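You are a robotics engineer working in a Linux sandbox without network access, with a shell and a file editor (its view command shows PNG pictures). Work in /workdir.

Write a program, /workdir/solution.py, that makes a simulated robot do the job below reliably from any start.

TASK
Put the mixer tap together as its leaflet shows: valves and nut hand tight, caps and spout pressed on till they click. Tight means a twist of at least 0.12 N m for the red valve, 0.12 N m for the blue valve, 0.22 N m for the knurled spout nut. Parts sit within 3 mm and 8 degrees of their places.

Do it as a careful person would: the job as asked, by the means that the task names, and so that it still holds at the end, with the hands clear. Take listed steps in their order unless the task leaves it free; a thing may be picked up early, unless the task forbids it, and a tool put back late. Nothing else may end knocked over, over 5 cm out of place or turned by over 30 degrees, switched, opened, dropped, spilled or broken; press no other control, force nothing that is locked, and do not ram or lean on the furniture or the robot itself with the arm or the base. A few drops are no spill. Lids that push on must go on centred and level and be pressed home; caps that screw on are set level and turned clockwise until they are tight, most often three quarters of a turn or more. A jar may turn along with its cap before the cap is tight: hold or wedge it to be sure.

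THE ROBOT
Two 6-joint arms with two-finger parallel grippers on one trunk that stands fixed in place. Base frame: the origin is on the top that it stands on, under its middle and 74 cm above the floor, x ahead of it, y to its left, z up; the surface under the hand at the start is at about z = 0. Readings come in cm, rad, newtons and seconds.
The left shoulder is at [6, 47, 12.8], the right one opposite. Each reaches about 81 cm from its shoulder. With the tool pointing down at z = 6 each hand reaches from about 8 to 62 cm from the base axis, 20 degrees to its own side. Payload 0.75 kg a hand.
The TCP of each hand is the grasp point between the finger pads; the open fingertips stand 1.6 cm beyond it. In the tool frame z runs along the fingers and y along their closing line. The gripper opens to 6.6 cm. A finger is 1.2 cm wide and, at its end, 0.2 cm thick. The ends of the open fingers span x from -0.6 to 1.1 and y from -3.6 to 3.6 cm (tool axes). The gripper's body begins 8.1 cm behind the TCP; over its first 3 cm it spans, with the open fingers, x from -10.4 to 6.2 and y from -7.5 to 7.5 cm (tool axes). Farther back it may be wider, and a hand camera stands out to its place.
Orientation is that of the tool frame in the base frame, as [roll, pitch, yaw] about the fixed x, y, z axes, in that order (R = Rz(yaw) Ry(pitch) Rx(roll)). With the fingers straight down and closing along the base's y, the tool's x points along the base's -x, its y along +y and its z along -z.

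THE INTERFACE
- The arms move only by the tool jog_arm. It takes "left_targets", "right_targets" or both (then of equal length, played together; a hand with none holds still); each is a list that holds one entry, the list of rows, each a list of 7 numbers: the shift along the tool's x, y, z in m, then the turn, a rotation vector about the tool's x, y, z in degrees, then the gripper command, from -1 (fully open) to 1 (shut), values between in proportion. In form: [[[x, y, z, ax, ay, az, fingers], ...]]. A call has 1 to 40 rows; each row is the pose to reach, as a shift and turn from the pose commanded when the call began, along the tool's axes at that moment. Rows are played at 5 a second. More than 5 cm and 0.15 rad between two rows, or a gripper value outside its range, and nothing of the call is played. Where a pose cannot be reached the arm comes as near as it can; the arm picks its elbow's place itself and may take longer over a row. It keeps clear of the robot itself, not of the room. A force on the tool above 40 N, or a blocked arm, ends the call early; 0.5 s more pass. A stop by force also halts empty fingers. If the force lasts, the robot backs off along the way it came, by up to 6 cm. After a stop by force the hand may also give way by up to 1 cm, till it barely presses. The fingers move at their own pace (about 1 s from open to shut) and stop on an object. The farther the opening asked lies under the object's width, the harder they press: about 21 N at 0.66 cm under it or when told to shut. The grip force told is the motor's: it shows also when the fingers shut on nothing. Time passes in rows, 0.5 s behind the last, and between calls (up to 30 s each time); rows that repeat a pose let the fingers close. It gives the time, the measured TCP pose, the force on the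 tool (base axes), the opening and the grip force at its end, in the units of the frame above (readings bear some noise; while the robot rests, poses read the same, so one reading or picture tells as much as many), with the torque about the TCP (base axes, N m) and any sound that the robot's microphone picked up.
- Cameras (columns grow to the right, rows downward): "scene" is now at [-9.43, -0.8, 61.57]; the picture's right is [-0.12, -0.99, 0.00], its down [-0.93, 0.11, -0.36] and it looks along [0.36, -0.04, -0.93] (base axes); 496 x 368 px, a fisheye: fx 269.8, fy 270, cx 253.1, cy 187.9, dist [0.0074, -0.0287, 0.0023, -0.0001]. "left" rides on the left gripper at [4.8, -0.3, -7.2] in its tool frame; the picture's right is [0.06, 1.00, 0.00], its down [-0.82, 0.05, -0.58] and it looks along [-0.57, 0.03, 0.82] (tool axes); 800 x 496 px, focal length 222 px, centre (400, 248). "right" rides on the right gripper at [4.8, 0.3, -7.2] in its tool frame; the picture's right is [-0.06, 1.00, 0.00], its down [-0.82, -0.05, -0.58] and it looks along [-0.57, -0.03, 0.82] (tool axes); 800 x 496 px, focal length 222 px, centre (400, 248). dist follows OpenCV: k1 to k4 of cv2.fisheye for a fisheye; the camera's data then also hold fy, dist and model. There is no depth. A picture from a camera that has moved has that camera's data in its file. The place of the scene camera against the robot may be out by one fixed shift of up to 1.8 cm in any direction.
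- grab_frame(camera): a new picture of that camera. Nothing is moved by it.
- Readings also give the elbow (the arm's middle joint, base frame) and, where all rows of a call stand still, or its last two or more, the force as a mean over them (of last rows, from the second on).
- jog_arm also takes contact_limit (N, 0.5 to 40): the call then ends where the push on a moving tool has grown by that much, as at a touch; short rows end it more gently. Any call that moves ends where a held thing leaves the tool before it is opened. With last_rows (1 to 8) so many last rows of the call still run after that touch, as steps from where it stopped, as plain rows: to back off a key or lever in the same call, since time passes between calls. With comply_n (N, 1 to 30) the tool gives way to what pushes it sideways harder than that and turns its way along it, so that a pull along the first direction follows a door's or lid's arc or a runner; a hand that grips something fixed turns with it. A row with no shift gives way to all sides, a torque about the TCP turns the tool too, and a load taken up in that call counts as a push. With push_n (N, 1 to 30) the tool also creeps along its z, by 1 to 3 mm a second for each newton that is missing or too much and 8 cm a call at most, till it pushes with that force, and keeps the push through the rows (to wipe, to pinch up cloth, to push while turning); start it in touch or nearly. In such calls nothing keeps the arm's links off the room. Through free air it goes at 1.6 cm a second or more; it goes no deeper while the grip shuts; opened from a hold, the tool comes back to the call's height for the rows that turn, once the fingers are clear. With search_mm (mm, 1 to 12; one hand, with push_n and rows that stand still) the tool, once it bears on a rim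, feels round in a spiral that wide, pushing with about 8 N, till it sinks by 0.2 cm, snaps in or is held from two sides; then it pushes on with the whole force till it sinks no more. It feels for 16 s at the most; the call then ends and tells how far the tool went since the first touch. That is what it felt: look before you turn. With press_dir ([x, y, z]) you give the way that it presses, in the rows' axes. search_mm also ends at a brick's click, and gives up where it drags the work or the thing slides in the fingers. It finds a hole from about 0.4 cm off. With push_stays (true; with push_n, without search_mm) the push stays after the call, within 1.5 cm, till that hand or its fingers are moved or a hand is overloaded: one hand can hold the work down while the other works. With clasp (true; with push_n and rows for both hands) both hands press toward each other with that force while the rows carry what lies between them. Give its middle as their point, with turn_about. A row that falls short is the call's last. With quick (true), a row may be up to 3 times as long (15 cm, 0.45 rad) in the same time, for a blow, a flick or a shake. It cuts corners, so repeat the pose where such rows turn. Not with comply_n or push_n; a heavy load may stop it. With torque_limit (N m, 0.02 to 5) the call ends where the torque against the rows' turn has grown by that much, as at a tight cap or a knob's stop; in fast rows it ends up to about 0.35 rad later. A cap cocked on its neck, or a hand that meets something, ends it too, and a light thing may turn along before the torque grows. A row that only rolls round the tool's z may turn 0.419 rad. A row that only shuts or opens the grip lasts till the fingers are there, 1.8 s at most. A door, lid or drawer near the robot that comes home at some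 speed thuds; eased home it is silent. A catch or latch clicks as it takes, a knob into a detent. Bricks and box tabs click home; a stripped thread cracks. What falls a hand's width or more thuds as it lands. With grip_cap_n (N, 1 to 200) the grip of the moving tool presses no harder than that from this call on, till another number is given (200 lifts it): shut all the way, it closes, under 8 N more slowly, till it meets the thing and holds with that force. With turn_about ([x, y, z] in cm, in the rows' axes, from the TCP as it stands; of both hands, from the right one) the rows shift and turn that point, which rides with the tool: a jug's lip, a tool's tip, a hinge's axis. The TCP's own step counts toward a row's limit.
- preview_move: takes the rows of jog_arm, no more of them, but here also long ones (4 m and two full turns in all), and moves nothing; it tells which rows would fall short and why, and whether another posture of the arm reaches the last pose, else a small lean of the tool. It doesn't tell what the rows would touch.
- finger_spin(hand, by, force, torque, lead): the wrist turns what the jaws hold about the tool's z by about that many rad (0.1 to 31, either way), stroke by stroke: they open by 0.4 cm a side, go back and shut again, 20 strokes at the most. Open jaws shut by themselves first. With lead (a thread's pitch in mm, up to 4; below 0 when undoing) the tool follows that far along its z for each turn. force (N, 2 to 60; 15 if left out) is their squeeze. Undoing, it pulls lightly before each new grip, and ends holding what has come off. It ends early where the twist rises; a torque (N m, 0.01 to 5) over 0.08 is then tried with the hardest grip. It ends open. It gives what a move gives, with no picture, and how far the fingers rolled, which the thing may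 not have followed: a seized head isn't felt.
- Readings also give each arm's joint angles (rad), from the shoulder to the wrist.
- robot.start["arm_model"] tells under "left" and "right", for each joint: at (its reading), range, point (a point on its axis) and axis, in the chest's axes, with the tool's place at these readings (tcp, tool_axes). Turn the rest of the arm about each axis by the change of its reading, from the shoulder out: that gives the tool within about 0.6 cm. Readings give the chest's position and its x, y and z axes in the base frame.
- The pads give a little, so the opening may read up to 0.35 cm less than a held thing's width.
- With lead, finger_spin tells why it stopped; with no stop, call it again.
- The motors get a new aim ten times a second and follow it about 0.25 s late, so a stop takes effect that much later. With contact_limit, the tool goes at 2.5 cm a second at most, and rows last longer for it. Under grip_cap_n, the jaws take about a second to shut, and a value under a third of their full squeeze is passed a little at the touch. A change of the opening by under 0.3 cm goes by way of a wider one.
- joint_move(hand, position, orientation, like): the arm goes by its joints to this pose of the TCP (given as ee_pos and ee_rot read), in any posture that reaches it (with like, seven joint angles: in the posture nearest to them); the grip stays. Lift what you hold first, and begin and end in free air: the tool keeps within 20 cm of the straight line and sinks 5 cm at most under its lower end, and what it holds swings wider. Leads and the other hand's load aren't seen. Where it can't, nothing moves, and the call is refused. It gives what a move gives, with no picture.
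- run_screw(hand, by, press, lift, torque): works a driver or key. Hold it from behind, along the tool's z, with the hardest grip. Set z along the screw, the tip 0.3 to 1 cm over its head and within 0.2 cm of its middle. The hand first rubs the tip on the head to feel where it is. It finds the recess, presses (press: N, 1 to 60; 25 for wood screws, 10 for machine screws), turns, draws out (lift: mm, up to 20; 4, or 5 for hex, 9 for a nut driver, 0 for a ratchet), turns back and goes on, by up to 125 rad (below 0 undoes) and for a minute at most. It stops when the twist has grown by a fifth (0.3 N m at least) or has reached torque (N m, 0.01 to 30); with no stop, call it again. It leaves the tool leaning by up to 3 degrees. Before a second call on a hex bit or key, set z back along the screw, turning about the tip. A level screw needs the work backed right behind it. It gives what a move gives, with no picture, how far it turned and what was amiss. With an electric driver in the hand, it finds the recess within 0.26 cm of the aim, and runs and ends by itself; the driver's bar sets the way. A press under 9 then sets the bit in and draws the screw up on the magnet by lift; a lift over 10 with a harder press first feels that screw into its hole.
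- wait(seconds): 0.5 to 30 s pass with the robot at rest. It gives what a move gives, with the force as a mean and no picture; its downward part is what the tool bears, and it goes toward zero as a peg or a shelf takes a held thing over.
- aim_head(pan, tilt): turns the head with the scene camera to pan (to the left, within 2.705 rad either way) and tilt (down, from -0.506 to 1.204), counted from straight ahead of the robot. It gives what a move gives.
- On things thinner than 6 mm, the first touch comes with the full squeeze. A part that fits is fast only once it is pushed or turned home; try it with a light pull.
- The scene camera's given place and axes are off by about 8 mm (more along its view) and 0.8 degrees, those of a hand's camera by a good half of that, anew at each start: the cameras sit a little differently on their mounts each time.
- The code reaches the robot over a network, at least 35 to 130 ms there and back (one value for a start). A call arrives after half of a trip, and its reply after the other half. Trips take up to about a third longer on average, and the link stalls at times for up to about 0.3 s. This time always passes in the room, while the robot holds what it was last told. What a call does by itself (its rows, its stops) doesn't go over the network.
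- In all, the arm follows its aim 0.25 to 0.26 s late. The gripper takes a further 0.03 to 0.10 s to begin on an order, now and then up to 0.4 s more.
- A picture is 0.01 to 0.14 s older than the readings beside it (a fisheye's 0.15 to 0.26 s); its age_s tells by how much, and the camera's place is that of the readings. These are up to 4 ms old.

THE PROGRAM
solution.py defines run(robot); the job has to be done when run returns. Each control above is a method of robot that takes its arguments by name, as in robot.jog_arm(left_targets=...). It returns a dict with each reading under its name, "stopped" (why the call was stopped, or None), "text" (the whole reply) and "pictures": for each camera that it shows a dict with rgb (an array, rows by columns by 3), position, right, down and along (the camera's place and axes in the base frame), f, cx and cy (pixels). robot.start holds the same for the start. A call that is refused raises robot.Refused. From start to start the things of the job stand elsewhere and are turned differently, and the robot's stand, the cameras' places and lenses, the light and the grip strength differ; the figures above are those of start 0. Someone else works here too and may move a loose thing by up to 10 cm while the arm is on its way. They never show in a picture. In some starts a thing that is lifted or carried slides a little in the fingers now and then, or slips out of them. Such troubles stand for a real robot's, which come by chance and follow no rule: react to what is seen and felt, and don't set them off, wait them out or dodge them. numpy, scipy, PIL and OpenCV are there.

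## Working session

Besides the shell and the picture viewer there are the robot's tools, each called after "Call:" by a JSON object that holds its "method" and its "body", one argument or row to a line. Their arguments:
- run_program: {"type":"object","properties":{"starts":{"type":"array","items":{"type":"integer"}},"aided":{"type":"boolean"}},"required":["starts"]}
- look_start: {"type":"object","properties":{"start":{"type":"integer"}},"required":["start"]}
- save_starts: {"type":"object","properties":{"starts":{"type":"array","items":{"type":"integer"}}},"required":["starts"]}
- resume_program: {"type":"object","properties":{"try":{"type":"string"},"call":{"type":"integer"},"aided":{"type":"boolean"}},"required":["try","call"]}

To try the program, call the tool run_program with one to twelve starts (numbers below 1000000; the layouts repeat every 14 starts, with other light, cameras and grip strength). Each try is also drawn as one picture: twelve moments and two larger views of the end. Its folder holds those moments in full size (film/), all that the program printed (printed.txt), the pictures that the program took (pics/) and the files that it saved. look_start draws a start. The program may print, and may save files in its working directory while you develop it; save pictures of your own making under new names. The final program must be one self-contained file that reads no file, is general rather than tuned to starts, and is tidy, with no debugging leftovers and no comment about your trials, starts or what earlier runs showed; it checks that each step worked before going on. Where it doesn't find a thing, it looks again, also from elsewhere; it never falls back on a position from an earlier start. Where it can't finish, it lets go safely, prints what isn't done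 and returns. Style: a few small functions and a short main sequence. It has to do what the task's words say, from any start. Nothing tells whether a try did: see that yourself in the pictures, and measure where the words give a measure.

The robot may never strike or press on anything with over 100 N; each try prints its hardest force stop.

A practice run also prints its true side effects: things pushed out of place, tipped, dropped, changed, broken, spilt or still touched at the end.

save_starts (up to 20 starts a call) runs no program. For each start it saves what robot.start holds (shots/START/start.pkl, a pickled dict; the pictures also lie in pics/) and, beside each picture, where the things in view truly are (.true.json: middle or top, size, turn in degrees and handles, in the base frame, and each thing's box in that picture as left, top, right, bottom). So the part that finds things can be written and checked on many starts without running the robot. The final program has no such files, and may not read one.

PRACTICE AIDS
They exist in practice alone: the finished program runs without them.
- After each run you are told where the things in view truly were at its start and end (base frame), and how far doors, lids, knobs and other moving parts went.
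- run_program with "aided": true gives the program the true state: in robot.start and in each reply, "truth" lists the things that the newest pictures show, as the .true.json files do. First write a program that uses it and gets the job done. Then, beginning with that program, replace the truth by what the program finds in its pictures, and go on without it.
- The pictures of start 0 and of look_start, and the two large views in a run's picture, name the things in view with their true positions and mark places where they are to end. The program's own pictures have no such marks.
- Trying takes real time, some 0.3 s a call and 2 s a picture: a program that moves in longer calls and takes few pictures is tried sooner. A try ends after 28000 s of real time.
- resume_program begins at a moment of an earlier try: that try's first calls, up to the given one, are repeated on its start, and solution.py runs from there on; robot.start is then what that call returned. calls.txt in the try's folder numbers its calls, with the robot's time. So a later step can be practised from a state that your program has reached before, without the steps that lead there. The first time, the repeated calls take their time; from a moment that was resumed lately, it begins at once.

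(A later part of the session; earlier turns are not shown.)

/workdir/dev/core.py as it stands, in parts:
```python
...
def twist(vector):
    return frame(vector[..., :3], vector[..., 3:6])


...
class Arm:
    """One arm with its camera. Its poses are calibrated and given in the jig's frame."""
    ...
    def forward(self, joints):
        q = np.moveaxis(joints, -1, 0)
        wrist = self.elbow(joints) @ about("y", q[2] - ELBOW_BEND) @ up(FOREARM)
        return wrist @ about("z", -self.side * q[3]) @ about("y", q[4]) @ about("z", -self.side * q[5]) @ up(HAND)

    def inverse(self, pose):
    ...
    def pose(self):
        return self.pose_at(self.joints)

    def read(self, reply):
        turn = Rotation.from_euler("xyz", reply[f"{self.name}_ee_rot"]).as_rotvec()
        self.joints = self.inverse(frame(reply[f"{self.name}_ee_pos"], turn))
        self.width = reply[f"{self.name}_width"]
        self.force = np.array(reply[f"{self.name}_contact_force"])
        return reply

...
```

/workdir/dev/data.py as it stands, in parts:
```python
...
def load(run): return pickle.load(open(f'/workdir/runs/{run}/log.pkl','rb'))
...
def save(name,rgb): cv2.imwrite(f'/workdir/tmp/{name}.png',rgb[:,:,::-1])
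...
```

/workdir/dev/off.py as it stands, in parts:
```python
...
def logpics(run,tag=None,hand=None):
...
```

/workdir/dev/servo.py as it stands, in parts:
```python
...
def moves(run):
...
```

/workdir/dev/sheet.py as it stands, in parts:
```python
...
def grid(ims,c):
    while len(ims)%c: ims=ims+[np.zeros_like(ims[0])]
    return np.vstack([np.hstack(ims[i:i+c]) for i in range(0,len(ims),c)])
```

```bash
cd /workdir; sed 's/stopped in row//; s/dict_keys//' runs/011_start12/notes.txt | cut -c1-330
```

```text
40 60s cover plate 0: LEG right 0.00 1.19
42 65s cover plate 0: located 0.56 [0.11 0.10 -0.10]
44 67s cover plate 0: located 0.50 [-0.01 -0.12 0.02]
48 72s cover plate 0: down False [0.17 0.24 -0.08]
50 75s cover plate 0: held 5.17 5.17
52 77s cover plate 0: hold 0.51 299 [-0.06 -0.01 0.11 0.02 -0.56 0.36]
52 77s cover plate 0: tap 0.66 49 [0.17 -0.00 -0.02 -0.02 -0.01 -0.07]
59 84s cover plate 0: land True [0.28 0.06 5.66] [2.00 1.80 -1.30] TRUE [0.27 0.1 ] foot 5.8 tilt 0 yaw -90.0
61 101s cover plate 0: search {"right joints allow a turn about the tool's z of": [3.665, -2.443], 'the right tool went since the first touch': [-0.32, 0.36, -0.16]} [0.04 0.52 4.86] [-10.90 -10.20 11.50] TRUE [-0.03  0.5 ] foot 5.2 tilt 0 yaw -90.0
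63 103s cover plate 0: deep (['stopped', "right joints allow a turn about the tool's z of", ' 1 (right hand)']) [0.27 0.47 4.75] [-1.10 -2.30 -1.50] TRUE [0.27 0.4 ] foot 5.2 tilt 0 yaw -91.0
65 104s cover plate 0: deep (['stopped', "right joints allow a turn about the tool's z of", ' 4 (right hand)']) [0.29 0.46 4.75] [-2.30 -3.70 -2.50] TRUE [0.27 0.4 ] foot 5.2 tilt 0 yaw -91.0
68 107s cover plate 0: after TRUE [0.27 0.4 ] foot 5.2 tilt 0 yaw -91.0
68 107s valve seat -9: LEG right -0.17 2.79
70 112s valve seat -9: located 0.56 [0.19 -0.10 0.06]
72 113s valve seat -9: located 0.57 [0.01 -0.02 -0.01]
76 119s valve seat -9: down False [0.37 -0.23 -0.06]
78 121s valve seat -9: held 1.59 1.59
80 126s valve seat -9: hold 0.66 42 [0.01 0.02 0.00 -0.02 0.50 -0.01]
80 126s valve seat -9: tap 0.54 339 [0.03 -0.09 0.03 -0.22 -0.31 -0.08]
87 133s valve seat -9: land True [-0.06 -0.11 6.59] [-3.70 -4.20 -2.00] TRUE [-0.13 -9.1 ] foot 6.5 tilt 1 yaw -44.0
89 137s valve seat -9: search {'stopped': ' 2 (right hand): it sank and bears again, or is held from two sides; the commanded pose is now the measured one', "right joints allow a turn about the tool's z of": [3.142, -2.793], 'the right tool went since the first touch': [-0.09, -0.03, -0.71], 'stopped in row 2 (right hand)': 'it 
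92 139s valve seat -9: after TRUE [-0.23 -9.  ] foot 3.6 tilt 0 yaw -52.0
92 139s valve seat 9: LEG left 0.31 3.34
95 148s valve seat 9: located 0.65 [0.06 0.02 -0.02]
97 149s valve seat 9: located 0.66 [0.02 -0.01 -0.05]
101 155s valve seat 9: down False [-0.16 0.25 -0.55]
103 157s valve seat 9: held 1.56 1.56
105 160s valve seat 9: hold 0.56 38 [0.01 -0.02 0.09 -0.01 0.09 0.01]
105 160s valve seat 9: tap 0.35 458 [0.05 -0.11 -0.13 -0.06 0.01 0.04]
112 167s valve seat 9: land True [-0.14 -0.11 7.14] [-2.10 1.10 1.10] TRUE [-0.23  8.8 ] foot 7.1 tilt 1 yaw 62.0
114 182s valve seat 9: search {'stopped': ' 2 (left hand): it sank and bears again, or is held from two sides; the commanded pose is now the measured one', "left joints allow a turn about the tool's z of": [2.967, -3.142], 'the left tool went since the first touch': [-1.35, -0.9, -0.64], 'stopped in row 2 (left hand)': 'it sank 
117 184s valve seat 9: after TRUE [12.27  5.6 ] foot 0.0 tilt 0 yaw -172.0
117 184s flow limiter 0: LEG right 0.00 1.25
120 192s flow limiter 0: located 0.70 [0.13 -0.18 0.03]
122 194s flow limiter 0: located 0.67 [-0.01 0.01 0.01]
126 200s flow limiter 0: down False [-0.09 -0.01 -0.16]
128 202s flow limiter 0: held 1.58 1.58
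130 204s flow limiter 0: hold 0.59 44 [0.01 0.02 0.12 0.00 -0.52 -0.00]
130 204s flow limiter 0: tap 0.39 350 [0.09 -0.05 -0.02 -0.05 -0.34 0.12]
137 211s flow limiter 0: land True [-0.11 0.02 6.95] [-2.40 -3.00 -2.30] TRUE [-0.13  0.  ] foot 7.0 tilt 1 yaw -164.0
139 230s flow limiter 0: search {"right joints allow a turn about the tool's z of": [3.142, -2.967], 'the right tool went since the first touch': [-0.04, -0.32, 0.01]} [-0.08 -0.18 5.63] [-5.20 -4.50 5.80] TRUE [-0.13 -0.1 ] foot 5.7 tilt 1 yaw -175.0
142 232s flow limiter 0: after TRUE [-0.13  0.1 ] foot 3.6 tilt 0 yaw -170.0
142 232s seal ring -9: RELAY left 0.00 0.43
145 241s seal ring -9: located 0.64 [0.10 0.01 -0.23]
147 242s seal ring -9: located 0.64 [0.01 -0.00 -0.07]
151 247s seal ring -9: down False [0.07 -0.01 0.15]
153 249s seal ring -9: held 3.26 3.26
156 256s seal ring -9: set True [-12.00 2.16 -0.01]
158 258s seal ring -9: LEG right 0.00 0.59
161 268s seal ring -9: located 0.60 [0.08 0.19 -0.18]
163 270s seal ring -9: located 0.60 [-0.01 0.01 -0.04]
167 275s seal ring -9: down True [0.06 0.11 0.22]
169 277s seal ring -9: held 3.21 3.21
171 280s seal ring -9: hold 0.69 117 [-0.04 0.01 -0.03 -0.02 0.14 0.01]
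171 280s seal ring -9: tap 0.39 411 [0.04 -0.08 0.05 -0.13 -0.15 -0.22]
178 287s seal ring -9: land True [-0.17 0.03 6.64] [-3.50 -4.70 -0.30] TRUE [-0.33 -9.1 ] foot 6.8 tilt 2 yaw -140.0
180 290s seal ring -9: deep (['stopped', "right joints allow a turn about the tool's z of", ' 7 (right hand)']) [0.13 0.21 6.36] [-0.20 -1.80 1.10] TRUE [-0.03 -8.9 ] foot 6.6 tilt 2 yaw -140.0
182 291s seal ring -9: deep (["right joints allow a turn about the tool's z of"]) [0.16 0.22 6.36] [0.50 -0.20 2.90] TRUE [-0.03 -8.9 ] foot 6.6 tilt 2 yaw -140.0
185 293s seal ring -9: after TRUE [ 0.07 -8.9 ] foot 6.0 tilt 9 yaw -142.0
185 293s seal ring 0: LEG left -0.17 2.91
188 302s seal ring 0: located 0.64 [-0.02 -0.00 -0.23]
190 303s seal ring 0: located 0.64 [0.00 -0.01 -0.06]
194 308s seal ring 0: down False [-0.11 0.08 -0.02]
196 310s seal ring 0: held 3.25 3.25
198 316s seal ring 0: hold 0.64 121 [-0.03 0.01 0.04 0.08 0.22 -0.01]
198 316s seal ring 0: tap 0.43 502 [0.07 0.02 -0.03 -0.09 -0.03 -0.08]
205 324s seal ring 0: land True [0.00 0.10 7.11] [-6.40 10.10 -2.10] TRUE [-0.03  0.1 ] foot 7.2 tilt 5 yaw 134.0
207 325s seal ring 0: deep (['stopped', "left joints allow a turn about the tool's z of", ' 2 (left hand)']) [0.07 -0.03 7.37] [4.50 -6.80 1.50] TRUE [ 0.07 -0.1 ] foot 7.4 tilt 5 yaw 134.0
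209 327s seal ring 0: deep (['stopped', "left joints allow a turn about the tool's z of", ' 5 (left hand)']) [0.16 -0.01 6.62] [-2.40 4.20 -0.50] TRUE [0.17 0.  ] foot 6.7 tilt 5 yaw 134.0
212 329s seal ring 0: after TRUE [0.27 0.  ] foot 5.9 tilt 10 yaw 134.0
212 329s seal ring 9: LEG left 0.00 0.97
214 335s seal ring 9: located 0.63 [0.11 -0.04 -0.21]
216 337s seal ring 9: located 0.63 [0.01 -0.01 -0.05]
220 342s seal ring 9: down False [-0.15 0.13 0.11]
222 344s seal ring 9: held 3.13 3.13
224 347s seal ring 9: hold 0.58 109 [-0.07 -0.01 0.01 0.12 0.28 -0.00]
224 347s seal ring 9: tap 0.44 412 [0.01 0.02 -0.04 0.13 -0.15 0.04]
231 353s seal ring 9: land True [0.10 -0.07 6.94] [3.00 -4.80 0.90] TRUE [-0.13  9.  ] foot 7.0 tilt 5 yaw -60.0
233 355s seal ring 9: deep (['stopped', "left joints allow a turn about the tool's z of", ' 3 (left hand)']) [0.02 0.03 6.76] [1.40 -0.30 1.90] TRUE [-0.13  9.1 ] foot 6.9 tilt 6 yaw -60.0
235 356s seal ring 9: deep (['stopped', "left joints allow a turn about the tool's z of", ' 2 (left hand)']) [0.03 0.06 6.77] [5.70 -6.30 2.90] TRUE [-0.13  9.1 ] foot 6.9 tilt 5 yaw -60.0
238 358s seal ring 9: after TRUE [0.17 9.1 ] foot 6.0 tilt 9 yaw -58.0
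238 358s red valve 9: LEG left 0.00 0.60
240 361s red valve 9: located 0.52 [0.11 -0.14 -0.05]
242 363s red valve 9: located 0.57 [0.00 -0.02 -0.15]
246 370s red valve 9: down False [-0.08 0.12 0.02]
248 372s red valve 9: held 2.29 2.29
250 375s red valve 9: hold 0.52 113 [-0.05 0.01 0.10 -0.29 -0.77 0.00]
250 375s red valve 9: tap 0.39 523 [-0.00 0.03 -0.00 0.07 -0.26 0.04]
257 382s red valve 9: land True [-0.09 -0.10 6.61] [-5.30 6.50 -3.60] TRUE [-0.23  9.  ] foot 7.0 tilt 0 yaw 104.0
259 386s red valve 9: search {'stopped': ' 2 (left hand): it sank and bears again, or is held from two sides; the commanded pose is now the measured one', "left joints allow a turn about the tool's z of": [3.142, -2.793], 'the left tool went since the first touch': [0.01, 0.05, -0.58], 'stopped in row 2 (left hand)': 'it sank an
261 388s red valve 9: deep (['stopped', "left joints allow a turn about the tool's z of", ' 1 (left hand)']) [0.06 -0.10 5.22] [-2.60 2.70 -3.20] TRUE [-0.13  9.  ] foot 5.6 tilt 0 yaw 104.0
263 389s red valve 9: deep (['stopped', "left joints allow a turn about the tool's z of", ' 4 (left hand)']) [0.06 -0.10 5.22] [-3.20 1.60 -1.70] TRUE [-0.13  9.  ] foot 5.6 tilt 0 yaw 104.0
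266 392s red valve 9: after TRUE [-0.13  9.  ] foot 5.6 tilt 0 yaw 104.0
268 394s red valve spin: loc 0.52 [0.08 8.98 4.99]
273 466s red valve spin: spin {'fingers rolled': 4.555, 'strokes': 5} [-0.50 0.11 0.93] 6.60 TRUE [-0.13  9.  ] foot 5.5 tilt 0 yaw -141.0
275 512s red valve spin: spin {'stopped': 'the arm has no room for the strokes', 'fingers rolled': 1.326, 'strokes': 3} [-0.46 0.30 0.95] 2.32 TRUE [-0.13  9.  ] foot 5.5 tilt 0 yaw 179.0
278 515s red valve spin: after TRUE [-0.13  9.  ] foot 5.5 tilt 0 yaw 179.0
278 515s blue valve -9: LEG right 0.00 0.40
282 526s blue valve -9: located 0.55 [0.03 -0.01 -0.04]
284 527s blue valve -9: located 0.60 [0.02 -0.00 -0.11]
288 534s blue valve -9: down False [-0.06 0.06 -0.09]
290 537s blue valve -9: held 2.30 2.30
292 541s blue valve -9: hold 0.65 115 [-0.10 -0.00 0.11 0.04 0.47 0.04]
292 541s blue valve -9: tap 0.41 692 [-0.02 -0.06 0.11 -0.16 -0.31 -0.10]
299 549s blue valve -9: land True [-0.09 -0.13 6.40] [-4.50 -4.30 -2.00] TRUE [-0.33 -9.2 ] foot 6.8 tilt 1 yaw -61.0
301 555s blue valve -9: search {'stopped': ' 2 (right hand): it sank and bears again, or is held from two sides; the commanded pose is now the measured one', "right joints allow a turn about the tool's z of": [2.618, -3.316], 'the right tool went since the first touch': [-0.02, -0.04, -0.47], 'stopped in row 2 (right hand)': 'it
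303 556s blue valve -9: deep (['stopped', "right joints allow a turn about the tool's z of", ' 1 (right hand)']) [0.12 0.08 5.22] [-2.00 -2.10 -1.30] TRUE [-0.13 -9.  ] foot 5.6 tilt 0 yaw -61.0
305 558s blue valve -9: deep (['stopped', "right joints allow a turn about the tool's z of", ' 4 (right hand)']) [0.12 0.08 5.22] [-2.20 -2.70 -1.20] TRUE [-0.13 -9.  ] foot 5.6 tilt 0 yaw -61.0
308 560s blue valve -9: after TRUE [-0.13 -9.  ] foot 5.6 tilt 0 yaw -61.0
310 562s blue valve spin: loc 0.46 [0.02 -8.99 5.07]
315 618s blue valve spin: spin {'fingers rolled': 6.004, 'strokes': 4} [-0.26 -0.13 -0.06] 6.62 TRUE [-0.13 -9.  ] foot 5.5 tilt 0 yaw -42.0
317 650s blue valve spin: spin {'stopped': 'the twist at the wrist rose to the torque asked for', 'fingers rolled': 5.952, 'strokes': 4} [-0.21 -0.15 -0.24] 4.68 TRUE [-0.13 -9.  ] foot 5.4 tilt 0 yaw -163.0
320 653s blue valve spin: after TRUE [-0.13 -9.  ] foot 5.4 tilt 0 yaw -163.0
320 653s spout nut 0: LEG right 0.00 0.37
322 656s spout nut 0: located 0.61 [0.10 0.09 -0.26]
324 658s spout nut 0: located 0.59 [0.01 0.00 -0.04]
328 663s spout nut 0: down False [-0.08 -0.02 -0.05]
330 666s spout nut 0: held 4.22 4.22
332 669s spout nut 0: hold 0.45 165 [-0.01 0.02 0.02 0.02 0.26 -0.01]
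332 669s spout nut 0: tap 0.37 387 [0.10 -0.06 -0.05 -0.06 -0.14 0.08]
339 676s spout nut 0: land True [0.00 -0.06 7.01] [-6.20 -7.60 -3.40] TRUE [-0.13 -0.1 ] foot 7.3 tilt 1 yaw -105.0
341 694s spout nut 0: search {"right joints allow a turn about the tool's z of": [3.142, -2.967], 'the right tool went since the first touch': [0.57, 0.05, -0.56]} [0.76 0.27 5.88] [-0.10 -3.40 2.20] TRUE [0.57 0.2 ] foot 5.7 tilt 15 yaw -106.0
343 695s spout nut 0: deep (['stopped', "right joints allow a turn about the tool's z of", ' 1 (right hand)']) [0.82 0.32 5.84] [5.80 6.80 4.80] TRUE [0.67 0.2 ] foot 5.7 tilt 15 yaw -106.0
345 696s spout nut 0: deep (['stopped', "right joints allow a turn about the tool's z of", ' 4 (right hand)']) [0.87 0.31 5.83] [-0.80 -2.20 -1.10] TRUE [0.77 0.2 ] foot 5.7 tilt 14 yaw -106.0
348 698s spout nut 0: after TRUE [1.27 0.  ] foot 4.3 tilt 29 yaw -108.0
350 700s spout nut spin: loc 0.12 [0.56 0.16 3.87]
355 727s spout nut spin: spin {'stopped': 'the grip shut on nothing', 'fingers rolled': 2.793, 'strokes': 2} [0.73 -0.69 3.31] 0.00 TRUE [-0.13  0.  ] foot 4.7 tilt 0 yaw 95.0
358 729s spout nut spin: after TRUE [-0.13  0.  ] foot 4.7 tilt 0 yaw 95.0
358 729s valve shroud -9: LEG right 0.00 0.58
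361 738s valve shroud -9: located 0.56 [0.25 0.00 0.06]
363 739s valve shroud -9: located 0.46 [-0.02 -0.01 -0.10]
367 744s valve shroud -9: down False [-0.15 0.12 0.79]
369 748s valve shroud -9: held 4.30 4.30
371 751s valve shroud -9: hold 0.18 152 [0.04 0.00 0.04 -0.04 0.28 0.00]
371 751s valve shroud -9: tap 0.43 402 [0.02 -0.03 0.04 -0.11 -0.12 0.03]
378 758s valve shroud -9: land True [0.07 -0.00 7.26] [-3.00 -2.60 -3.00] TRUE [-0.13 -9.  ] foot 7.1 tilt 7 yaw -41.0
380 764s valve shroud -9: search {'stopped': ' 2 (right hand): it sank and bears again, or is held from two sides; the commanded pose is now the measured one', "right joints allow a turn about the tool's z of": [2.967, -3.142], 'the right tool went since the first touch': [-0.06, -0.14, -0.62], 'stopped in row 2 (right hand)': '
382 766s valve shroud -9: deep (['stopped', "right joints allow a turn about the tool's z of", ' 2 (right hand)']) [0.13 -0.00 6.43] [-0.90 -1.10 1.30] TRUE [-0.13 -9.1 ] foot 6.7 tilt 1 yaw -33.0
384 767s valve shroud -9: deep (['stopped', "right joints allow a turn about the tool's z of", ' 3 (right hand)']) [0.12 0.01 6.42] [1.40 2.00 3.60] TRUE [-0.13 -9.1 ] foot 6.7 tilt 1 yaw -33.0
387 769s valve shroud -9: after TRUE [-0.13 -9.1 ] foot 6.7 tilt 2 yaw -33.0
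387 769s valve shroud 9: LEG left 0.00 0.34
390 776s valve shroud 9: located 0.51 [0.08 -0.02 0.08]
392 778s valve shroud 9: located 0.46 [-0.01 0.01 -0.01]
396 784s valve shroud 9: down False [-0.04 0.01 0.09]
398 787s valve shroud 9: held 4.16 4.16
400 790s valve shroud 9: hold 0.22 145 [0.01 -0.05 0.09 0.03 -0.22 0.01]
400 790s valve shroud 9: tap 0.47 399 [0.01 0.07 -0.00 -0.01 -0.09 -0.07]
407 797s valve shroud 9: land True [0.00 -0.09 7.06] [-0.40 0.20 -0.60] TRUE [0.07 8.9 ] foot 7.0 tilt 10 yaw -150.0
409 814s valve shroud 9: search {"left joints allow a turn about the tool's z of": [3.142, -2.793], 'the left tool went since the first touch': [-0.08, 0.13, -0.24]} [0.14 -0.20 6.79] [10.70 -16.90 11.60] TRUE [0.07 8.9 ] foot 6.9 tilt 11 yaw -151.0
411 816s valve shroud 9: deep (['stopped', "left joints allow a turn about the tool's z of", ' 3 (left hand)']) [0.00 -0.18 7.20] [-6.30 7.50 -2.30] TRUE [-0.13  9.  ] foot 7.3 tilt 9 yaw -151.0
413 818s valve shroud 9: deep (['stopped', "left joints allow a turn about the tool's z of", ' 7 (left hand)']) [0.03 -0.19 7.00] [-5.20 6.20 -2.70] TRUE [-0.13  9.  ] foot 7.1 tilt 9 yaw -151.0
416 820s valve shroud 9: after TRUE [-0.13  9.  ] foot 4.0 tilt 0 yaw -151.0
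416 820s cross handle -9: RELAY left 0.00 0.21
418 823s cross handle -9: located 0.43 [0.12 -0.08 -0.09]
420 825s cross handle -9: located 0.42 [0.01 -0.02 -0.09]
424 830s cross handle -9: down False [-0.11 0.01 0.08]
426 832s cross handle -9: held 2.45 2.43
429 838s cross handle -9: set True [-12.94 1.99 0.65]
431 840s cross handle -9: LEG right 0.00 0.49
434 850s cross handle -9: located 0.38 [0.16 0.34 -0.03]
436 852s cross handle -9: located 0.37 [-0.02 0.01 -0.12]
440 857s cross handle -9: down False [0.00 -0.03 0.13]
442 859s cross handle -9: held 2.41 2.41
444 863s cross handle -9: hold 0.40 152 [0.08 0.05 0.10 0.02 1.00 0.13]
444 863s cross handle -9: tap 0.48 351 [0.01 -0.01 0.09 -0.19 -0.12 0.09]
451 869s cross handle -9: land True [-0.24 -0.13 12.19] [-3.60 -4.40 -3.00] TRUE [-0.33 -9.2 ] foot 12.4 tilt 1 yaw 1.0
453 890s cross handle -9: search {'stopped': ' 2 (right hand): it sank and bears again, or is held from two sides; the commanded pose is now the measured one', "right joints allow a turn about the tool's z of": [2.967, -2.967], 'the right tool went since the first touch': [0.04, 0.15, -2.76], 'stopped in row 2 (right hand)': 'it
455 891s cross handle -9: deep (['stopped', "right joints allow a turn about the tool's z of", ' 1 (right hand)']) [0.03 0.09 8.64] [1.90 0.90 4.50] TRUE [-0.13 -8.9 ] foot 8.8 tilt 2 yaw 1.0
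458 893s cross handle -9: after TRUE [-0.13 -9.  ] foot 8.9 tilt 0 yaw 1.0
458 893s cross handle 9: LEG left 0.00 0.63
461 900s cross handle 9: located 0.36 [0.00 -0.05 -0.07]
463 902s cross handle 9: located 0.39 [0.06 0.01 -0.12]
467 908s cross handle 9: down False [-0.01 0.16 -0.11]
469 910s cross handle 9: held 2.45 2.44
471 913s cross handle 9: hold 0.32 154 [0.10 0.02 0.17 0.01 0.13 -0.01]
471 913s cross handle 9: tap 0.53 365 [0.03 0.03 0.09 0.02 0.03 -0.05]
478 920s cross handle 9: land True [0.07 -0.05 12.18] [-5.50 6.40 -4.20] TRUE [-0.13  9.  ] foot 12.5 tilt 1 yaw -1.0
480 925s cross handle 9: search {'stopped': ' 2 (left hand): it sank and bears again, or is held from two sides; the commanded pose is now the measured one', "left joints allow a turn about the tool's z of": [3.142, -2.793], 'the left tool went since the first touch': [-0.06, 0.08, -2.94], 'stopped in row 2 (left hand)': 'it san
482 926s cross handle 9: deep (['stopped', "left joints allow a turn about the tool's z of", ' 1 (left hand)']) [-0.00 -0.02 8.64] [-4.90 5.40 -3.10] TRUE [-0.23  9.  ] foot 9.0 tilt 1 yaw -1.0
485 928s cross handle 9: after TRUE [-0.23  9.  ] foot 9.0 tilt 0 yaw -1.0
485 928s red index cap 9: LEG right -0.35 4.04
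488 935s red index cap 9: located 0.67 [-0.04 0.00 -0.08]
490 937s red index cap 9: located 0.63 [0.02 0.01 -0.00]
494 942s red index cap 9: down False [-0.10 -0.01 -0.01]
496 944s red index cap 9: held 2.09 2.09
499 952s red index cap 9: hold 0.73 30 [-0.07 -0.01 0.01 0.00 -0.20 0.00]
499 952s red index cap 9: tap 0.44 298 [0.12 0.08 0.18 0.12 -0.27 0.04]
504 956s red index cap 9: land True [-0.12 -0.20 12.22] [-5.20 -8.60 -3.20] TRUE [-0.13  8.9 ] foot 12.6 tilt 1 yaw -71.0
506 959s red index cap 9: search {'stopped': ' 2 (right hand): it sank and bears again, or is held from two sides; the commanded pose is now the measured one', "right joints allow a turn about the tool's z of": [5.76, -0.175], 'the right tool went since the first touch': [-0.01, -0.06, -0.1], 'heard': 'snap', 'stopped in row 2 (
508 960s red index cap 9: deep (['stopped', "right joints allow a turn about the tool's z of", ' 1 (right hand)']) [-0.05 -0.12 10.87] [-2.70 -4.30 -7.90] TRUE [-0.13  9.  ] foot 11.2 tilt 0 yaw -70.0
510 962s red index cap 9: push 8 {"right joints allow a turn about the tool's z of": [5.76, -0.175]} [-0.03 -0.10 10.86] [0.10 -2.50 9.50] 2.03 TRUE [-0.13  9.  ] foot 11.2 tilt 0 yaw -70.0
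512 965s red index cap 9: push 14 {"right joints allow a turn about the tool's z of": [5.76, -0.175]} [0.01 -0.09 10.83] [-2.10 -5.00 15.90] 2.02 TRUE [-0.13  9.  ] foot 11.2 tilt 0 yaw -69.0
514 967s red index cap 9: push 20 {"right joints allow a turn about the tool's z of": [5.76, -0.175]} [0.11 0.02 10.75] [-3.50 -6.30 19.20] 2.02 TRUE [-0.13  9.  ] foot 11.2 tilt 0 yaw -66.0
516 969s red index cap 9: push 28 {"right joints allow a turn about the tool's z of": [5.76, -0.175]} [0.26 0.16 10.50] [-4.30 -8.80 30.70] 1.97 TRUE [-0.13  9.  ] foot 11.2 tilt 0 yaw -67.0
519 971s red index cap 9: after TRUE [-0.13  9.  ] foot 11.2 tilt 0 yaw -74.0
519 971s blue index cap -9: LEG right 0.00 0.48
```

```bash
cd /workdir && cat > dev/show.sh <<'E'
#!/bin/bash
sed -E 's/stopped in row//; s/dict_keys//; s/"[a-z]+ joints allow[^"]*"(: \[[^]]*\])?,? ?//; s/; the commanded pose[^'"'"']*//g; s/it sank and bears again, or is held from two sides/SANK/g; s/the [a-z]+ tool went since the first touch/went/; s/, .stopped in row.*\}/}/; s/\(\[.stopped.*\]\)/STOP/; s/\((left|right) hand\)//g' /workdir/runs/$1/notes.txt
E
chmod +x dev/show.sh; dev/show.sh 011_start4 | grep -v -E "located|: tap|: hold" | sed -E 's/^[0-9]+ [0-9]+s //' | cut -c1-230 | tail -n +1 | grep -E "plate|valve (9|-9|spin)|nut|shroud|cap|spout"
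```

```text
cover plate 0: LEG right 0.00 1.24
cover plate 0: down False [0.06 0.02 0.07]
cover plate 0: held 5.16 5.16
cover plate 0: land True [-0.21 -0.14 5.10] [-5.90 -6.20 -4.30] TRUE [-0.23 -0.1 ] foot 4.9 tilt 2 yaw -91.0
cover plate 0: search {'stopped': ' 2 : SANK', 'went': [0.0, 0.04, -0.29]} [-0.06 0.01 2.26] [3.30 4.70 5.90] TRUE [-0.03  0.1 ] foot 2.5 tilt 0 yaw -90.0
cover plate 0: deep STOP [-0.06 0.01 2.26] [1.00 1.30 4.20] TRUE [-0.03  0.1 ] foot 2.5 tilt 0 yaw -90.0
cover plate 0: after TRUE [-0.03  0.1 ] foot 2.5 tilt 0 yaw -90.0
red valve 9: LEG right 0.31 2.68
red valve 9: down False [0.02 -0.21 0.05]
red valve 9: held 2.65 2.29
red valve 9: land True [0.04 -0.00 7.08] [-2.60 -5.00 -3.10] TRUE [-0.23  8.8 ] foot 7.4 tilt 2 yaw -149.0
red valve 9: search {'stopped': ' 2 : SANK', 'went': [-0.12, -0.11, -0.73]} [0.10 0.23 5.30] [3.30 4.60 7.70] TRUE [-0.13  9.  ] foot 5.6 tilt 0 yaw -149.0
red valve 9: deep STOP [0.08 0.19 5.30] [-4.60 -6.20 -2.20] TRUE [-0.13  9.  ] foot 5.6 tilt 0 yaw -149.0
red valve 9: deep STOP [0.09 0.20 5.40] [-4.70 -7.50 -3.20] TRUE [-0.13  9.  ] foot 5.8 tilt 0 yaw -149.0
red valve 9: after TRUE [-0.13  9.  ] foot 5.6 tilt 0 yaw -149.0
red valve spin: loc 0.17 [-0.61 9.51 4.93]
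red valve spin: spin {'fingers rolled': 6.004, 'strokes': 4} [0.27 -0.52 -0.10] 5.75 TRUE [-0.13  9.  ] foot 5.5 tilt 0 yaw -137.0
red valve spin: spin {'fingers rolled': 4.276, 'strokes': 5} [0.07 -0.30 -1.35] 6.58 TRUE [-0.13  9.  ] foot 5.3 tilt 0 yaw -5.0
red valve spin: spin {'stopped': 'the twist at the wrist rose to the torque asked for', 'fingers rolled': 0.0, 'strokes': 2} [0.01 -0.46 -1.93] 6.60 TRUE [-0.13  9.  ] foot 5.3 tilt 0 yaw -5.0
red valve spin: after TRUE [-0.13  9.  ] foot 5.3 tilt 0 yaw -5.0
blue valve -9: LEG right 0.00 0.35
blue valve -9: down False [-0.08 0.01 -0.10]
blue valve -9: held 2.27 2.27
blue valve -9: land True [-0.13 -0.16 6.06] [-4.30 -5.40 -2.80] TRUE [-0.33 -9.2 ] foot 6.5 tilt 0 yaw 75.0
blue valve -9: search {'went': [0.0, -0.01, -0.01]} [0.02 0.11 5.22] [12.30 4.90 8.40] TRUE [-0.13 -9.  ] foot 5.6 tilt 0 yaw 73.0
blue valve -9: deep STOP [0.02 0.09 5.23] [-2.50 -3.20 1.40] TRUE [-0.13 -9.  ] foot 5.6 tilt 0 yaw 73.0
blue valve -9: deep STOP [0.02 0.09 5.23] [-1.30 -2.30 0.50] TRUE [-0.13 -9.  ] foot 5.6 tilt 0 yaw 73.0
blue valve -9: after TRUE [-0.13 -9.  ] foot 5.6 tilt 0 yaw 73.0
blue valve spin: loc 0.49 [0.05 -9.01 5.06]
blue valve spin: spin {'fingers rolled': 4.939, 'strokes': 4} [0.04 -0.16 -0.36] 6.59 TRUE [-0.13 -9.  ] foot 5.5 tilt 0 yaw 110.0
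blue valve spin: spin {'stopped': 'the twist at the wrist rose to the torque asked for', 'fingers rolled': 0.0, 'strokes': 2} [0.58 -0.10 -1.60] 6.58 TRUE [-0.13 -9.  ] foot 5.5 tilt 0 yaw 107.0
blue valve spin: after TRUE [-0.13 -9.  ] foot 5.5 tilt 0 yaw 107.0
spout nut 0: LEG right 0.00 0.34
spout nut 0: down False [0.02 -0.05 0.06]
spout nut 0: held 4.21 4.21
spout nut 0: land True [0.41 0.15 6.57] [0.30 0.70 0.20] TRUE [0.27 0.  ] foot 6.9 tilt 1 yaw -90.0
spout nut 0: search {'stopped': ' 2 : SANK', 'went': [-0.16, 0.17, -0.49]} [0.26 0.40 5.73] [2.70 4.90 6.50] TRUE [0.17 0.3 ] foot 5.6 tilt 12 yaw -90.0
spout nut 0: deep STOP [0.19 0.35 5.73] [-3.80 -6.20 -2.70] TRUE [0.07 0.2 ] foot 5.6 tilt 12 yaw -90.0
spout nut 0: deep STOP [0.21 0.35 5.75] [-5.90 -7.40 -2.30] TRUE [0.07 0.2 ] foot 5.7 tilt 12 yaw -90.0
spout nut 0: after TRUE [12.47 14.7 ] foot -0.5 tilt 90 yaw 129.0
spout nut spin: loc 0.18 [-0.05 0.51 3.90]
spout nut spin: spin {'stopped': 'the twist at the wrist rose to the torque asked for', 'fingers rolled': 0.07, 'strokes': 2} [0.65 -0.63 0.43] 5.02 TRUE [16.57  9.7 ] foot -0.2 tilt 90 yaw -51.0
spout nut spin: after TRUE [16.57  9.7 ] foot -0.2 tilt 90 yaw -51.0
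valve shroud -9: LEG right 0.00 0.21
valve shroud -9: down False [0.02 -0.00 0.05]
valve shroud -9: held 4.16 4.16
valve shroud -9: land True [0.11 0.12 7.62] [3.20 3.00 4.40] TRUE [11.97  3.4 ] foot -0.5 tilt 90 yaw 6.0
valve shroud -9: search {'went': [0.22, 0.21, -0.41]} [0.42 0.40 7.18] [0.10 1.30 15.10] TRUE [11.97  3.4 ] foot -0.5 tilt 90 yaw 6.0
valve shroud -9: deep STOP [1.20 1.22 6.90] [10.60 10.10 -5.80] TRUE [11.97  3.4 ] foot -0.5 tilt 90 yaw 6.0
valve shroud -9: deep STOP [1.23 1.23 6.90] [0.50 1.10 -0.40] TRUE [11.97  3.4 ] foot -0.5 tilt 90 yaw 6.0
valve shroud -9: after TRUE [11.97  3.4 ] foot -0.5 tilt 90 yaw 6.0
valve shroud 9: LEG left 0.00 0.48
valve shroud 9: down False [0.19 0.16 0.06]
valve shroud 9: held 4.18 4.18
valve shroud 9: land True [-0.03 0.20 4.63] [1.30 -0.20 0.10] TRUE [2.47 7.4 ] foot 7.7 tilt 29 yaw 91.0
valve shroud 9: deep STOP [-0.00 0.21 4.64] [-2.40 4.70 -3.20] TRUE [2.47 7.4 ] foot 7.7 tilt 30 yaw 91.0
valve shroud 9: deep STOP [0.06 0.10 4.48] [0.80 -0.90 -1.00] TRUE [2.57 7.3 ] foot 7.6 tilt 30 yaw 91.0
valve shroud 9: after TRUE [9.67 3.5 ] foot -0.4 tilt 90 yaw -4.0
red index cap 9: LEG right -0.35 4.17
red index cap 9: down True [-0.10 -0.01 0.03]
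red index cap 9: held 2.01 2.01
red index cap 9: land True [-0.08 -0.02 12.12] [-5.30 -11.00 -4.50] TRUE [-0.13  9.1 ] foot 12.7 tilt 0 yaw -135.0
red index cap 9: search {'stopped': ' 2 : SANK', 'went': [-0.13, -0.29, -0.79]} [-0.04 -0.10 10.45] [0.90 3.70 5.50] TRUE [-0.03  9.1 ] foot 10.8 tilt 13 yaw -131.0
red index cap 9: deep STOP [-0.05 -0.09 10.45] [-2.10 -4.50 4.00] TRUE [-0.03  9.1 ] foot 10.8 tilt 13 yaw -131.0
red index cap 9: push 8 {} [-0.02 -0.07 10.42] [-1.10 1.40 12.20] 1.99 TRUE [-0.03  9.1 ] foot 10.8 tilt 13 yaw -131.0
red index cap 9: push 14 {} [-0.00 -0.04 10.40] [-3.90 -2.20 16.80] 1.99 TRUE [-0.03  9.1 ] foot 10.8 tilt 12 yaw -130.0
red index cap 9: push 20 {} [0.08 0.00 10.29] [-6.20 -8.40 19.30] 2.00 TRUE [-0.03  9.1 ] foot 10.8 tilt 11 yaw -129.0
red index cap 9: push 28 {'heard': 'snap'} [0.68 0.38 9.04] [-2.50 -5.60 24.80] 1.69 TRUE [-0.13  9.1 ] foot 11.0 tilt 2 yaw -127.0
red index cap 9: after TRUE [-0.13  9.  ] foot 11.1 tilt 0 yaw -127.0
blue index cap -9: LEG right 0.00 0.47
blue index cap -9: down False [0.01 0.01 -0.06]
blue index cap -9: held 2.01 2.01
blue index cap -9: land True [0.02 -0.01 11.60] [-3.10 -2.90 -1.00] TRUE [-0.13 -9.2 ] foot 11.9 tilt 1 yaw 29.0
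blue index cap -9: search {'stopped': ' 2 : SANK', 'went': [-0.05, 0.03, -0.09], 'heard': 'snap'} [0.04 0.17 10.94] [3.00 2.10 6.50] TRUE [-0.13 -9.  ] foot 11.2 tilt 0 yaw 28.0
blue index cap -9: deep STOP [0.03 0.16 10.94] [-2.00 -2.70 -3.50] TRUE [-0.13 -9.  ] foot 11.2 tilt 0 yaw 28.0
blue index cap -9: push 8 {} [0.06 0.17 10.92] [1.70 3.00 10.20] 2.00 TRUE [-0.13 -9.  ] foot 11.2 tilt 0 yaw 28.0
blue index cap -9: push 14 {} [0.07 0.20 10.88] [-0.90 -0.10 14.30] 2.00 TRUE [-0.13 -9.  ] foot 11.2 tilt 0 yaw 27.0
blue index cap -9: push 20 {} [0.16 0.24 10.69] [-3.10 -3.00 22.00] 1.98 TRUE [-0.13 -9.  ] foot 11.2 tilt 0 yaw 23.0
blue index cap -9: push 28 {} [0.31 0.39 10.25] [-4.90 -4.20 32.10] 1.93 TRUE [-0.13 -9.  ] foot 11.2 tilt 0 yaw 23.0
blue index cap -9: after TRUE [-0.13 -9.  ] foot 11.2 tilt 0 yaw 23.0
spout 0: LEG right -0.17 1.49
spout 0: down False [0.05 -0.06 -0.13]
spout 0: held 1.80 1.80
spout 0: land True [0.06 -0.13 7.41] [-7.10 -10.20 -6.10] TRUE [-4.53  0.  ] foot 7.3 tilt 2 yaw -90.0
spout 0: search {'went': [0.21, 0.51, -0.48]} [0.78 0.77 5.63] [-1.10 -3.40 14.70] TRUE [-4.13  0.1 ] foot 6.1 tilt 3 yaw -84.0
spout 0: deep STOP [0.94 0.77 5.90] [-6.10 -10.00 -5.40] TRUE [-4.03  0.1 ] foot 6.6 tilt 1 yaw -84.0
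spout 0: deep STOP [0.88 0.68 6.00] [-6.20 -9.50 -5.40] TRUE [-4.13  0.1 ] foot 6.7 tilt 1 yaw -84.0
spout 0: push 8 {} [1.14 0.95 5.60] [0.50 0.60 6.90] 1.82 TRUE [-3.93  0.2 ] foot 6.4 tilt 1 yaw -84.0
spout 0: push 14 {} [1.30 1.07 5.58] [2.90 5.00 16.90] 1.83 TRUE [-3.93  0.2 ] foot 6.4 tilt 1 yaw -83.0
spout 0: push 20 {} [1.56 1.25 5.48] [2.90 4.00 20.40] 1.82 TRUE [-3.83  0.1 ] foot 6.5 tilt 1 yaw -83.0
spout 0: push 28 {} [1.66 1.27 4.40] [-0.10 0.00 30.20] 1.81 TRUE [-3.93  0.1 ] foot 6.3 tilt 2 yaw -83.0
spout 0: after TRUE [-26.23 -12.4 ] foot -2.7 tilt 141 yaw -51.0
```

View /workdir/runs/011_start4/film.png

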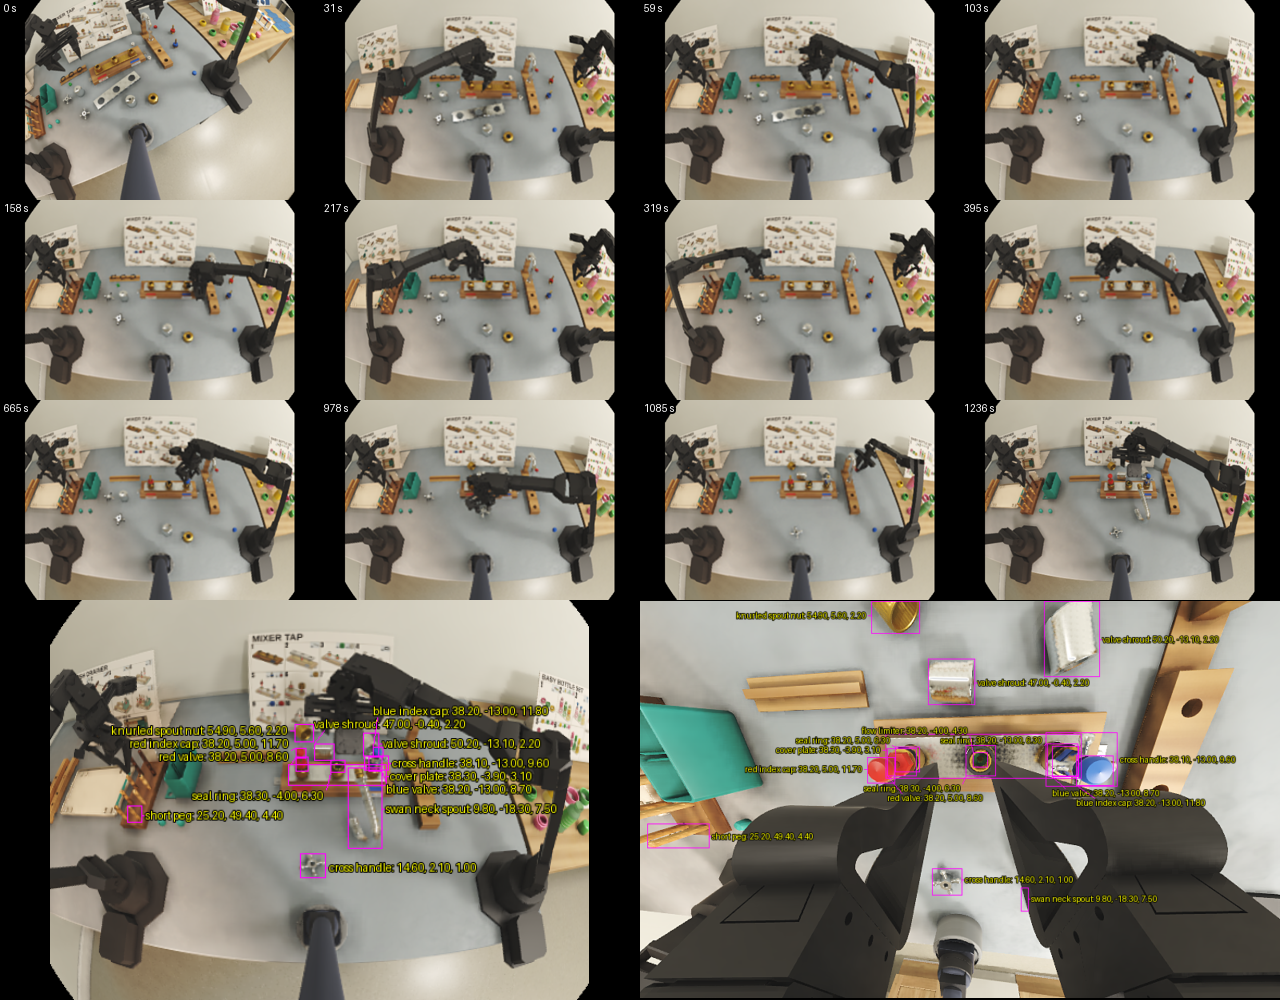

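```bash
cd /workdir && sed -i 's/(33.33,/(33.2,/g; s/(38.33,/(38.2,/g' dev/harness.py dev/off.py dev/aid.py
cat > dev/t.py <<'E'
from off import *
def mk(h):
    a=C.Arm.__new__(C.Arm); a.name=h; a.side=1 if h=='left' else -1; a.shoulder=np.array([6,47*a.side,12.8]); return a
np.set_printoptions(precision=1,suppress=True,linewidth=200)
L=load('011_start12')
for h,lo,hi in (('right',68,87),('right',358,367),('left',92,102)):
    a=mk(h); a.read(L['calls'][0]['r']); t0=0; print(h)
    for c in L['calls'][1:]:
        if c['name']=='jog_arm' and h+'_targets' in c['kw']:
            rows=np.array(c['kw'][h+'_targets'][0]); tw=np.c_[rows[:,:3]*100,np.radians(rows[:,3:6])]; q0=a.joints
            dc=a.inverse(a.forward(q0)@C.twist(tw[-1]))-q0; a.read(c['r'])
            if lo<=c['n']<=hi: print(c['n'],len(rows),'%.1f'%(c['r']['time']-t0),c['kw'].get('contact_limit',''),'S'*bool(c['r']['stopped']),'dc',dc*1000,'dq',(a.joints-q0)*1000,'F',a.force,'T',np.array(c['r'][h+'_wrist_torque'])*100)
        t0=c['r'].get('time',t0)
P=logpics('011_start4','shroud')
print([(p.n,p.tag) for p in P])
save('a',grid([p.rgb[::-1,::-1][100:,200:600] for p in P[:10]],5))
E
python dev/t.py
```

```text
right
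69 21 5.0   dc [ -124.7    95.    102.1  -107.9  -254.1 -1878.9] dq [ -120.9    41.1   109.9   -97.5  -257.5 -1878.2] F [0.6 0.8 1.9] T [-7. 10.  2.]
71 6 1.8   dc [ -32.7  138.7 -243.1    7.4   95.4  -52.4] dq [ -31.7  135.2 -222.7    0.8   85.2  -49.7] F [-9.6 -8.2 -0.1] T [  9. -11.  -2.]
73 2 1.1   dc [-1.7  3.3  0.1  2.5 -0.1 14.4] dq [ -3.7  15.9 -24.9  10.3  16.5   5.6] F [-8.8 -8.7 -1.2] T [  5. -16.   2.]
74 1 1.1   dc [-0. -0.  0.  0.  0.  0.] dq [ 0.6  0.6 -0.6 -6.1  0.3  8.7] F [-4.2 -4.3 -0.2] T [ 7. -2.  1.]
75 3 1.6 8 S dc [  8.2 -44.6  42.9 -14.6 -40.8  -6.5] dq [ 4.   2.3 -3.4  2.2  3.3 -3.4] F [-6.9 -6.  -1.7] T [  8. -10.  -1.]
76 3 1.4 8  dc [ -8.4  -4.6  61.6  -5.5 -63.7   0.1] dq [ -9.9  -2.2  59.4  -4.6 -69.1  -3.1] F [4.7 5.1 1.4] T [-7. 12.  0.]
77 1 1.2   dc [ 0. -0.  0.  0. -0.  0.] dq [-0.5 -0.3  0.2  1.   3.1 -0.7] F [-3.6 -2.3  0.6] T [  8. -10.  -3.]
78 2 0.9   dc [ -0.2 -16.4 -86.8   8.9  97.1 -11.8] dq [  0.5   0.5 -64.2   0.4  83.6  -3.8] F [-2.2 -1.3 -2.9] T [  7. -10.  -3.]
79 26 5.8   dc [  74.  -213.7  278.    61.5  285.2 2363.9] dq [  73.5 -253.5  253.8   61.1  301.7 2363.5] F [1.7 1.2 2.2] T [-13.   7.   3.]
81 5 1.7   dc [ -21.5 -172.   247.9  -17.2 -158.6  -17.7] dq [ -15.7 -134.9  253.4  -16.  -163.7  -14.5] F [7.  6.9 0.4] T [-12.   8.  -3.]
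82 2 0.9   dc [  6.4  53.7 -22.5  11.1  13.5  14.7] dq [ 0.3  9.  -0.   6.5  1.3  8.1] F [-4.7 -5.3 -1.9] T [ 0. -1.  2.]
83 2 1.0   dc [ -0.    0.    0.    0.  -11.  -11.3] dq [-0.1  7.7 -9.2  3.5 -0.8 -6.3] F [-5.6 -5.8 -0.9] T [-2. -5. -1.]
84 2 1.0   dc [ 0.   0.   0.  -7.  18.1 12.3] dq [ 0.1  0.7 -1.5 -2.4  9.5  7.2] F [-1.  -0.5  0.5] T [ 2. -1.  0.]
85 2 0.9   dc [  0.   -0.    0.   -2.4  -0.  -12.8] dq [ -0.3  -0.8   1.6   0.3  -1.7 -11.1] F [0.4 1.3 0.5] T [ 5. -1. -3.]
86 7 1.3 3 S dc [ 0.  38.3 -0.2  0.2  0.  -0.1] dq [ 0.5 15.2 -3.7 -4.5 13.1  1.2] F [-3.7 -4.2 -2. ] T [  7. -11.   2.]
right
359 30 7.9   dc [  549.    172.3  -171.4    17.2   -10.8 -2767.5] dq [  543.3   176.5  -182.1     5.     11.8 -2773.5] F [-0.9 -9.2 -1.4] T [-14.  -3.   1.]
360 1 0.8   dc [  7.8  68.  -49.    3.  -24.1  14.9] dq [   8.8   96.7 -102.4    1.9   -3.6   18. ] F [-0.3 -8.  -0.9] T [ 6. -6.  4.]
362 5 1.6   dc [ -25.  -261.7  478.3   -0.6 -230.4  -37.5] dq [ -20.9 -226.2  482.5    0.  -238.5  -34.5] F [ 1.8 13.3  1.1] T [-12.  -4.  -1.]
364 2 1.0   dc [  8.3  -6.7 -20.1   0.3  -4.3  14.4] dq [ 3.3 -6.7 -6.5  1.2 -7.5  3. ] F [ 0.5  3.1 -1.4] T [-13.  -1.   4.]
365 1 1.0   dc [ 0.  0.  0.  0. -0. -0.] dq [-0.1  1.6 -5.7 -0.   4.1  0. ] F [ 0.   3.4 -2. ] T [-3.  0.  1.]
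366 5 1.1 8 S dc [ -7.2  47.7  97.4  -0.8 -82.3   2.8] dq [  1.   -3.9  15.3   0.3 -12.4   0.7] F [ 0.4  0.  -0.1] T [ 9. -6.  1.]
367 6 2.2 8  dc [ -2.1  19.6  79.3  -0.1 -90.7   0.1] dq [  0.7   1.6  87.2  -0.  -98.4   8.2] F [0.6 4.5 1.7] T [-16.  -4.   2.]
left
94 21 4.8   dc [  447.9  1421.9 -1202.1  -149.2  -517.7   504.8] dq [  450.7  1390.9 -1124.6  -154.7  -537.9   507.4] F [-8.5  8.9 -0.4] T [ 7. 12. -2.]
96 5 1.6   dc [  27.2 -135.   232.4  -12.2 -117.4   38.2] dq [  23.   -79.4  192.5  -13.5 -103.9   40.2] F [ 8.1 -9.6 -0.1] T [ 7. 10.  4.]
98 2 1.0   dc [ -7.7 -19.   26.2  -0.3 -17.1   0.1] dq [ -2.5 -24.1  37.2  -0.3 -28.9  -0.7] F [  7.2 -10.   -0.7] T [12.  9.  4.]
99 1 1.2   dc [-0.  0.  0.  0. -0. -0.] dq [-1.9 -5.8  9.3  2.5 -5.2 -0.7] F [ 4.8 -6.4 -0.3] T [11.  9.  0.]
100 3 1.8 8  dc [  6.9  50.5 -13.5  -1.8 -11.7   4.2] dq [  1.9   5.5  -2.7  -3.2 -18.5   8.4] F [-0.2 -0.6  1.5] T [ 9. 13.  3.]
101 3 1.7 8  dc [ 0.8 20.4 26.6 -2.8 -5.5  0.1] dq [ 0.5 25.6 15.  -3.6 -2.4 -0.6] F [-0.7  1.6  0.4] T [-11.  -2.   5.]
102 1 1.1   dc [ 0.  0. -0.  0.  0. -0.] dq [-0.2  3.3 -0.3 -3.5  4.1  0. ] F [-1.9  2.6  2.9] T [-8. -1.  0.]
[(357, 'valve shroud -9'), (359, 'valve shroud -9'), (367, 'valve shroud -9'), (372, 'valve shroud -9'), (374, 'valve shroud -9'), (376, 'valve shroud -9'), (378, 'valve shroud -9'), (381, 'valve shroud -9'), (384, 'valve shroud 9'), (386, 'valve shroud 9'), (394, 'valve shroud 9'), (401, 'valve shroud 9'), (403, 'valve shroud 9'), (405, 'valve shroud 9'), (408, 'valve shroud 9')]
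```

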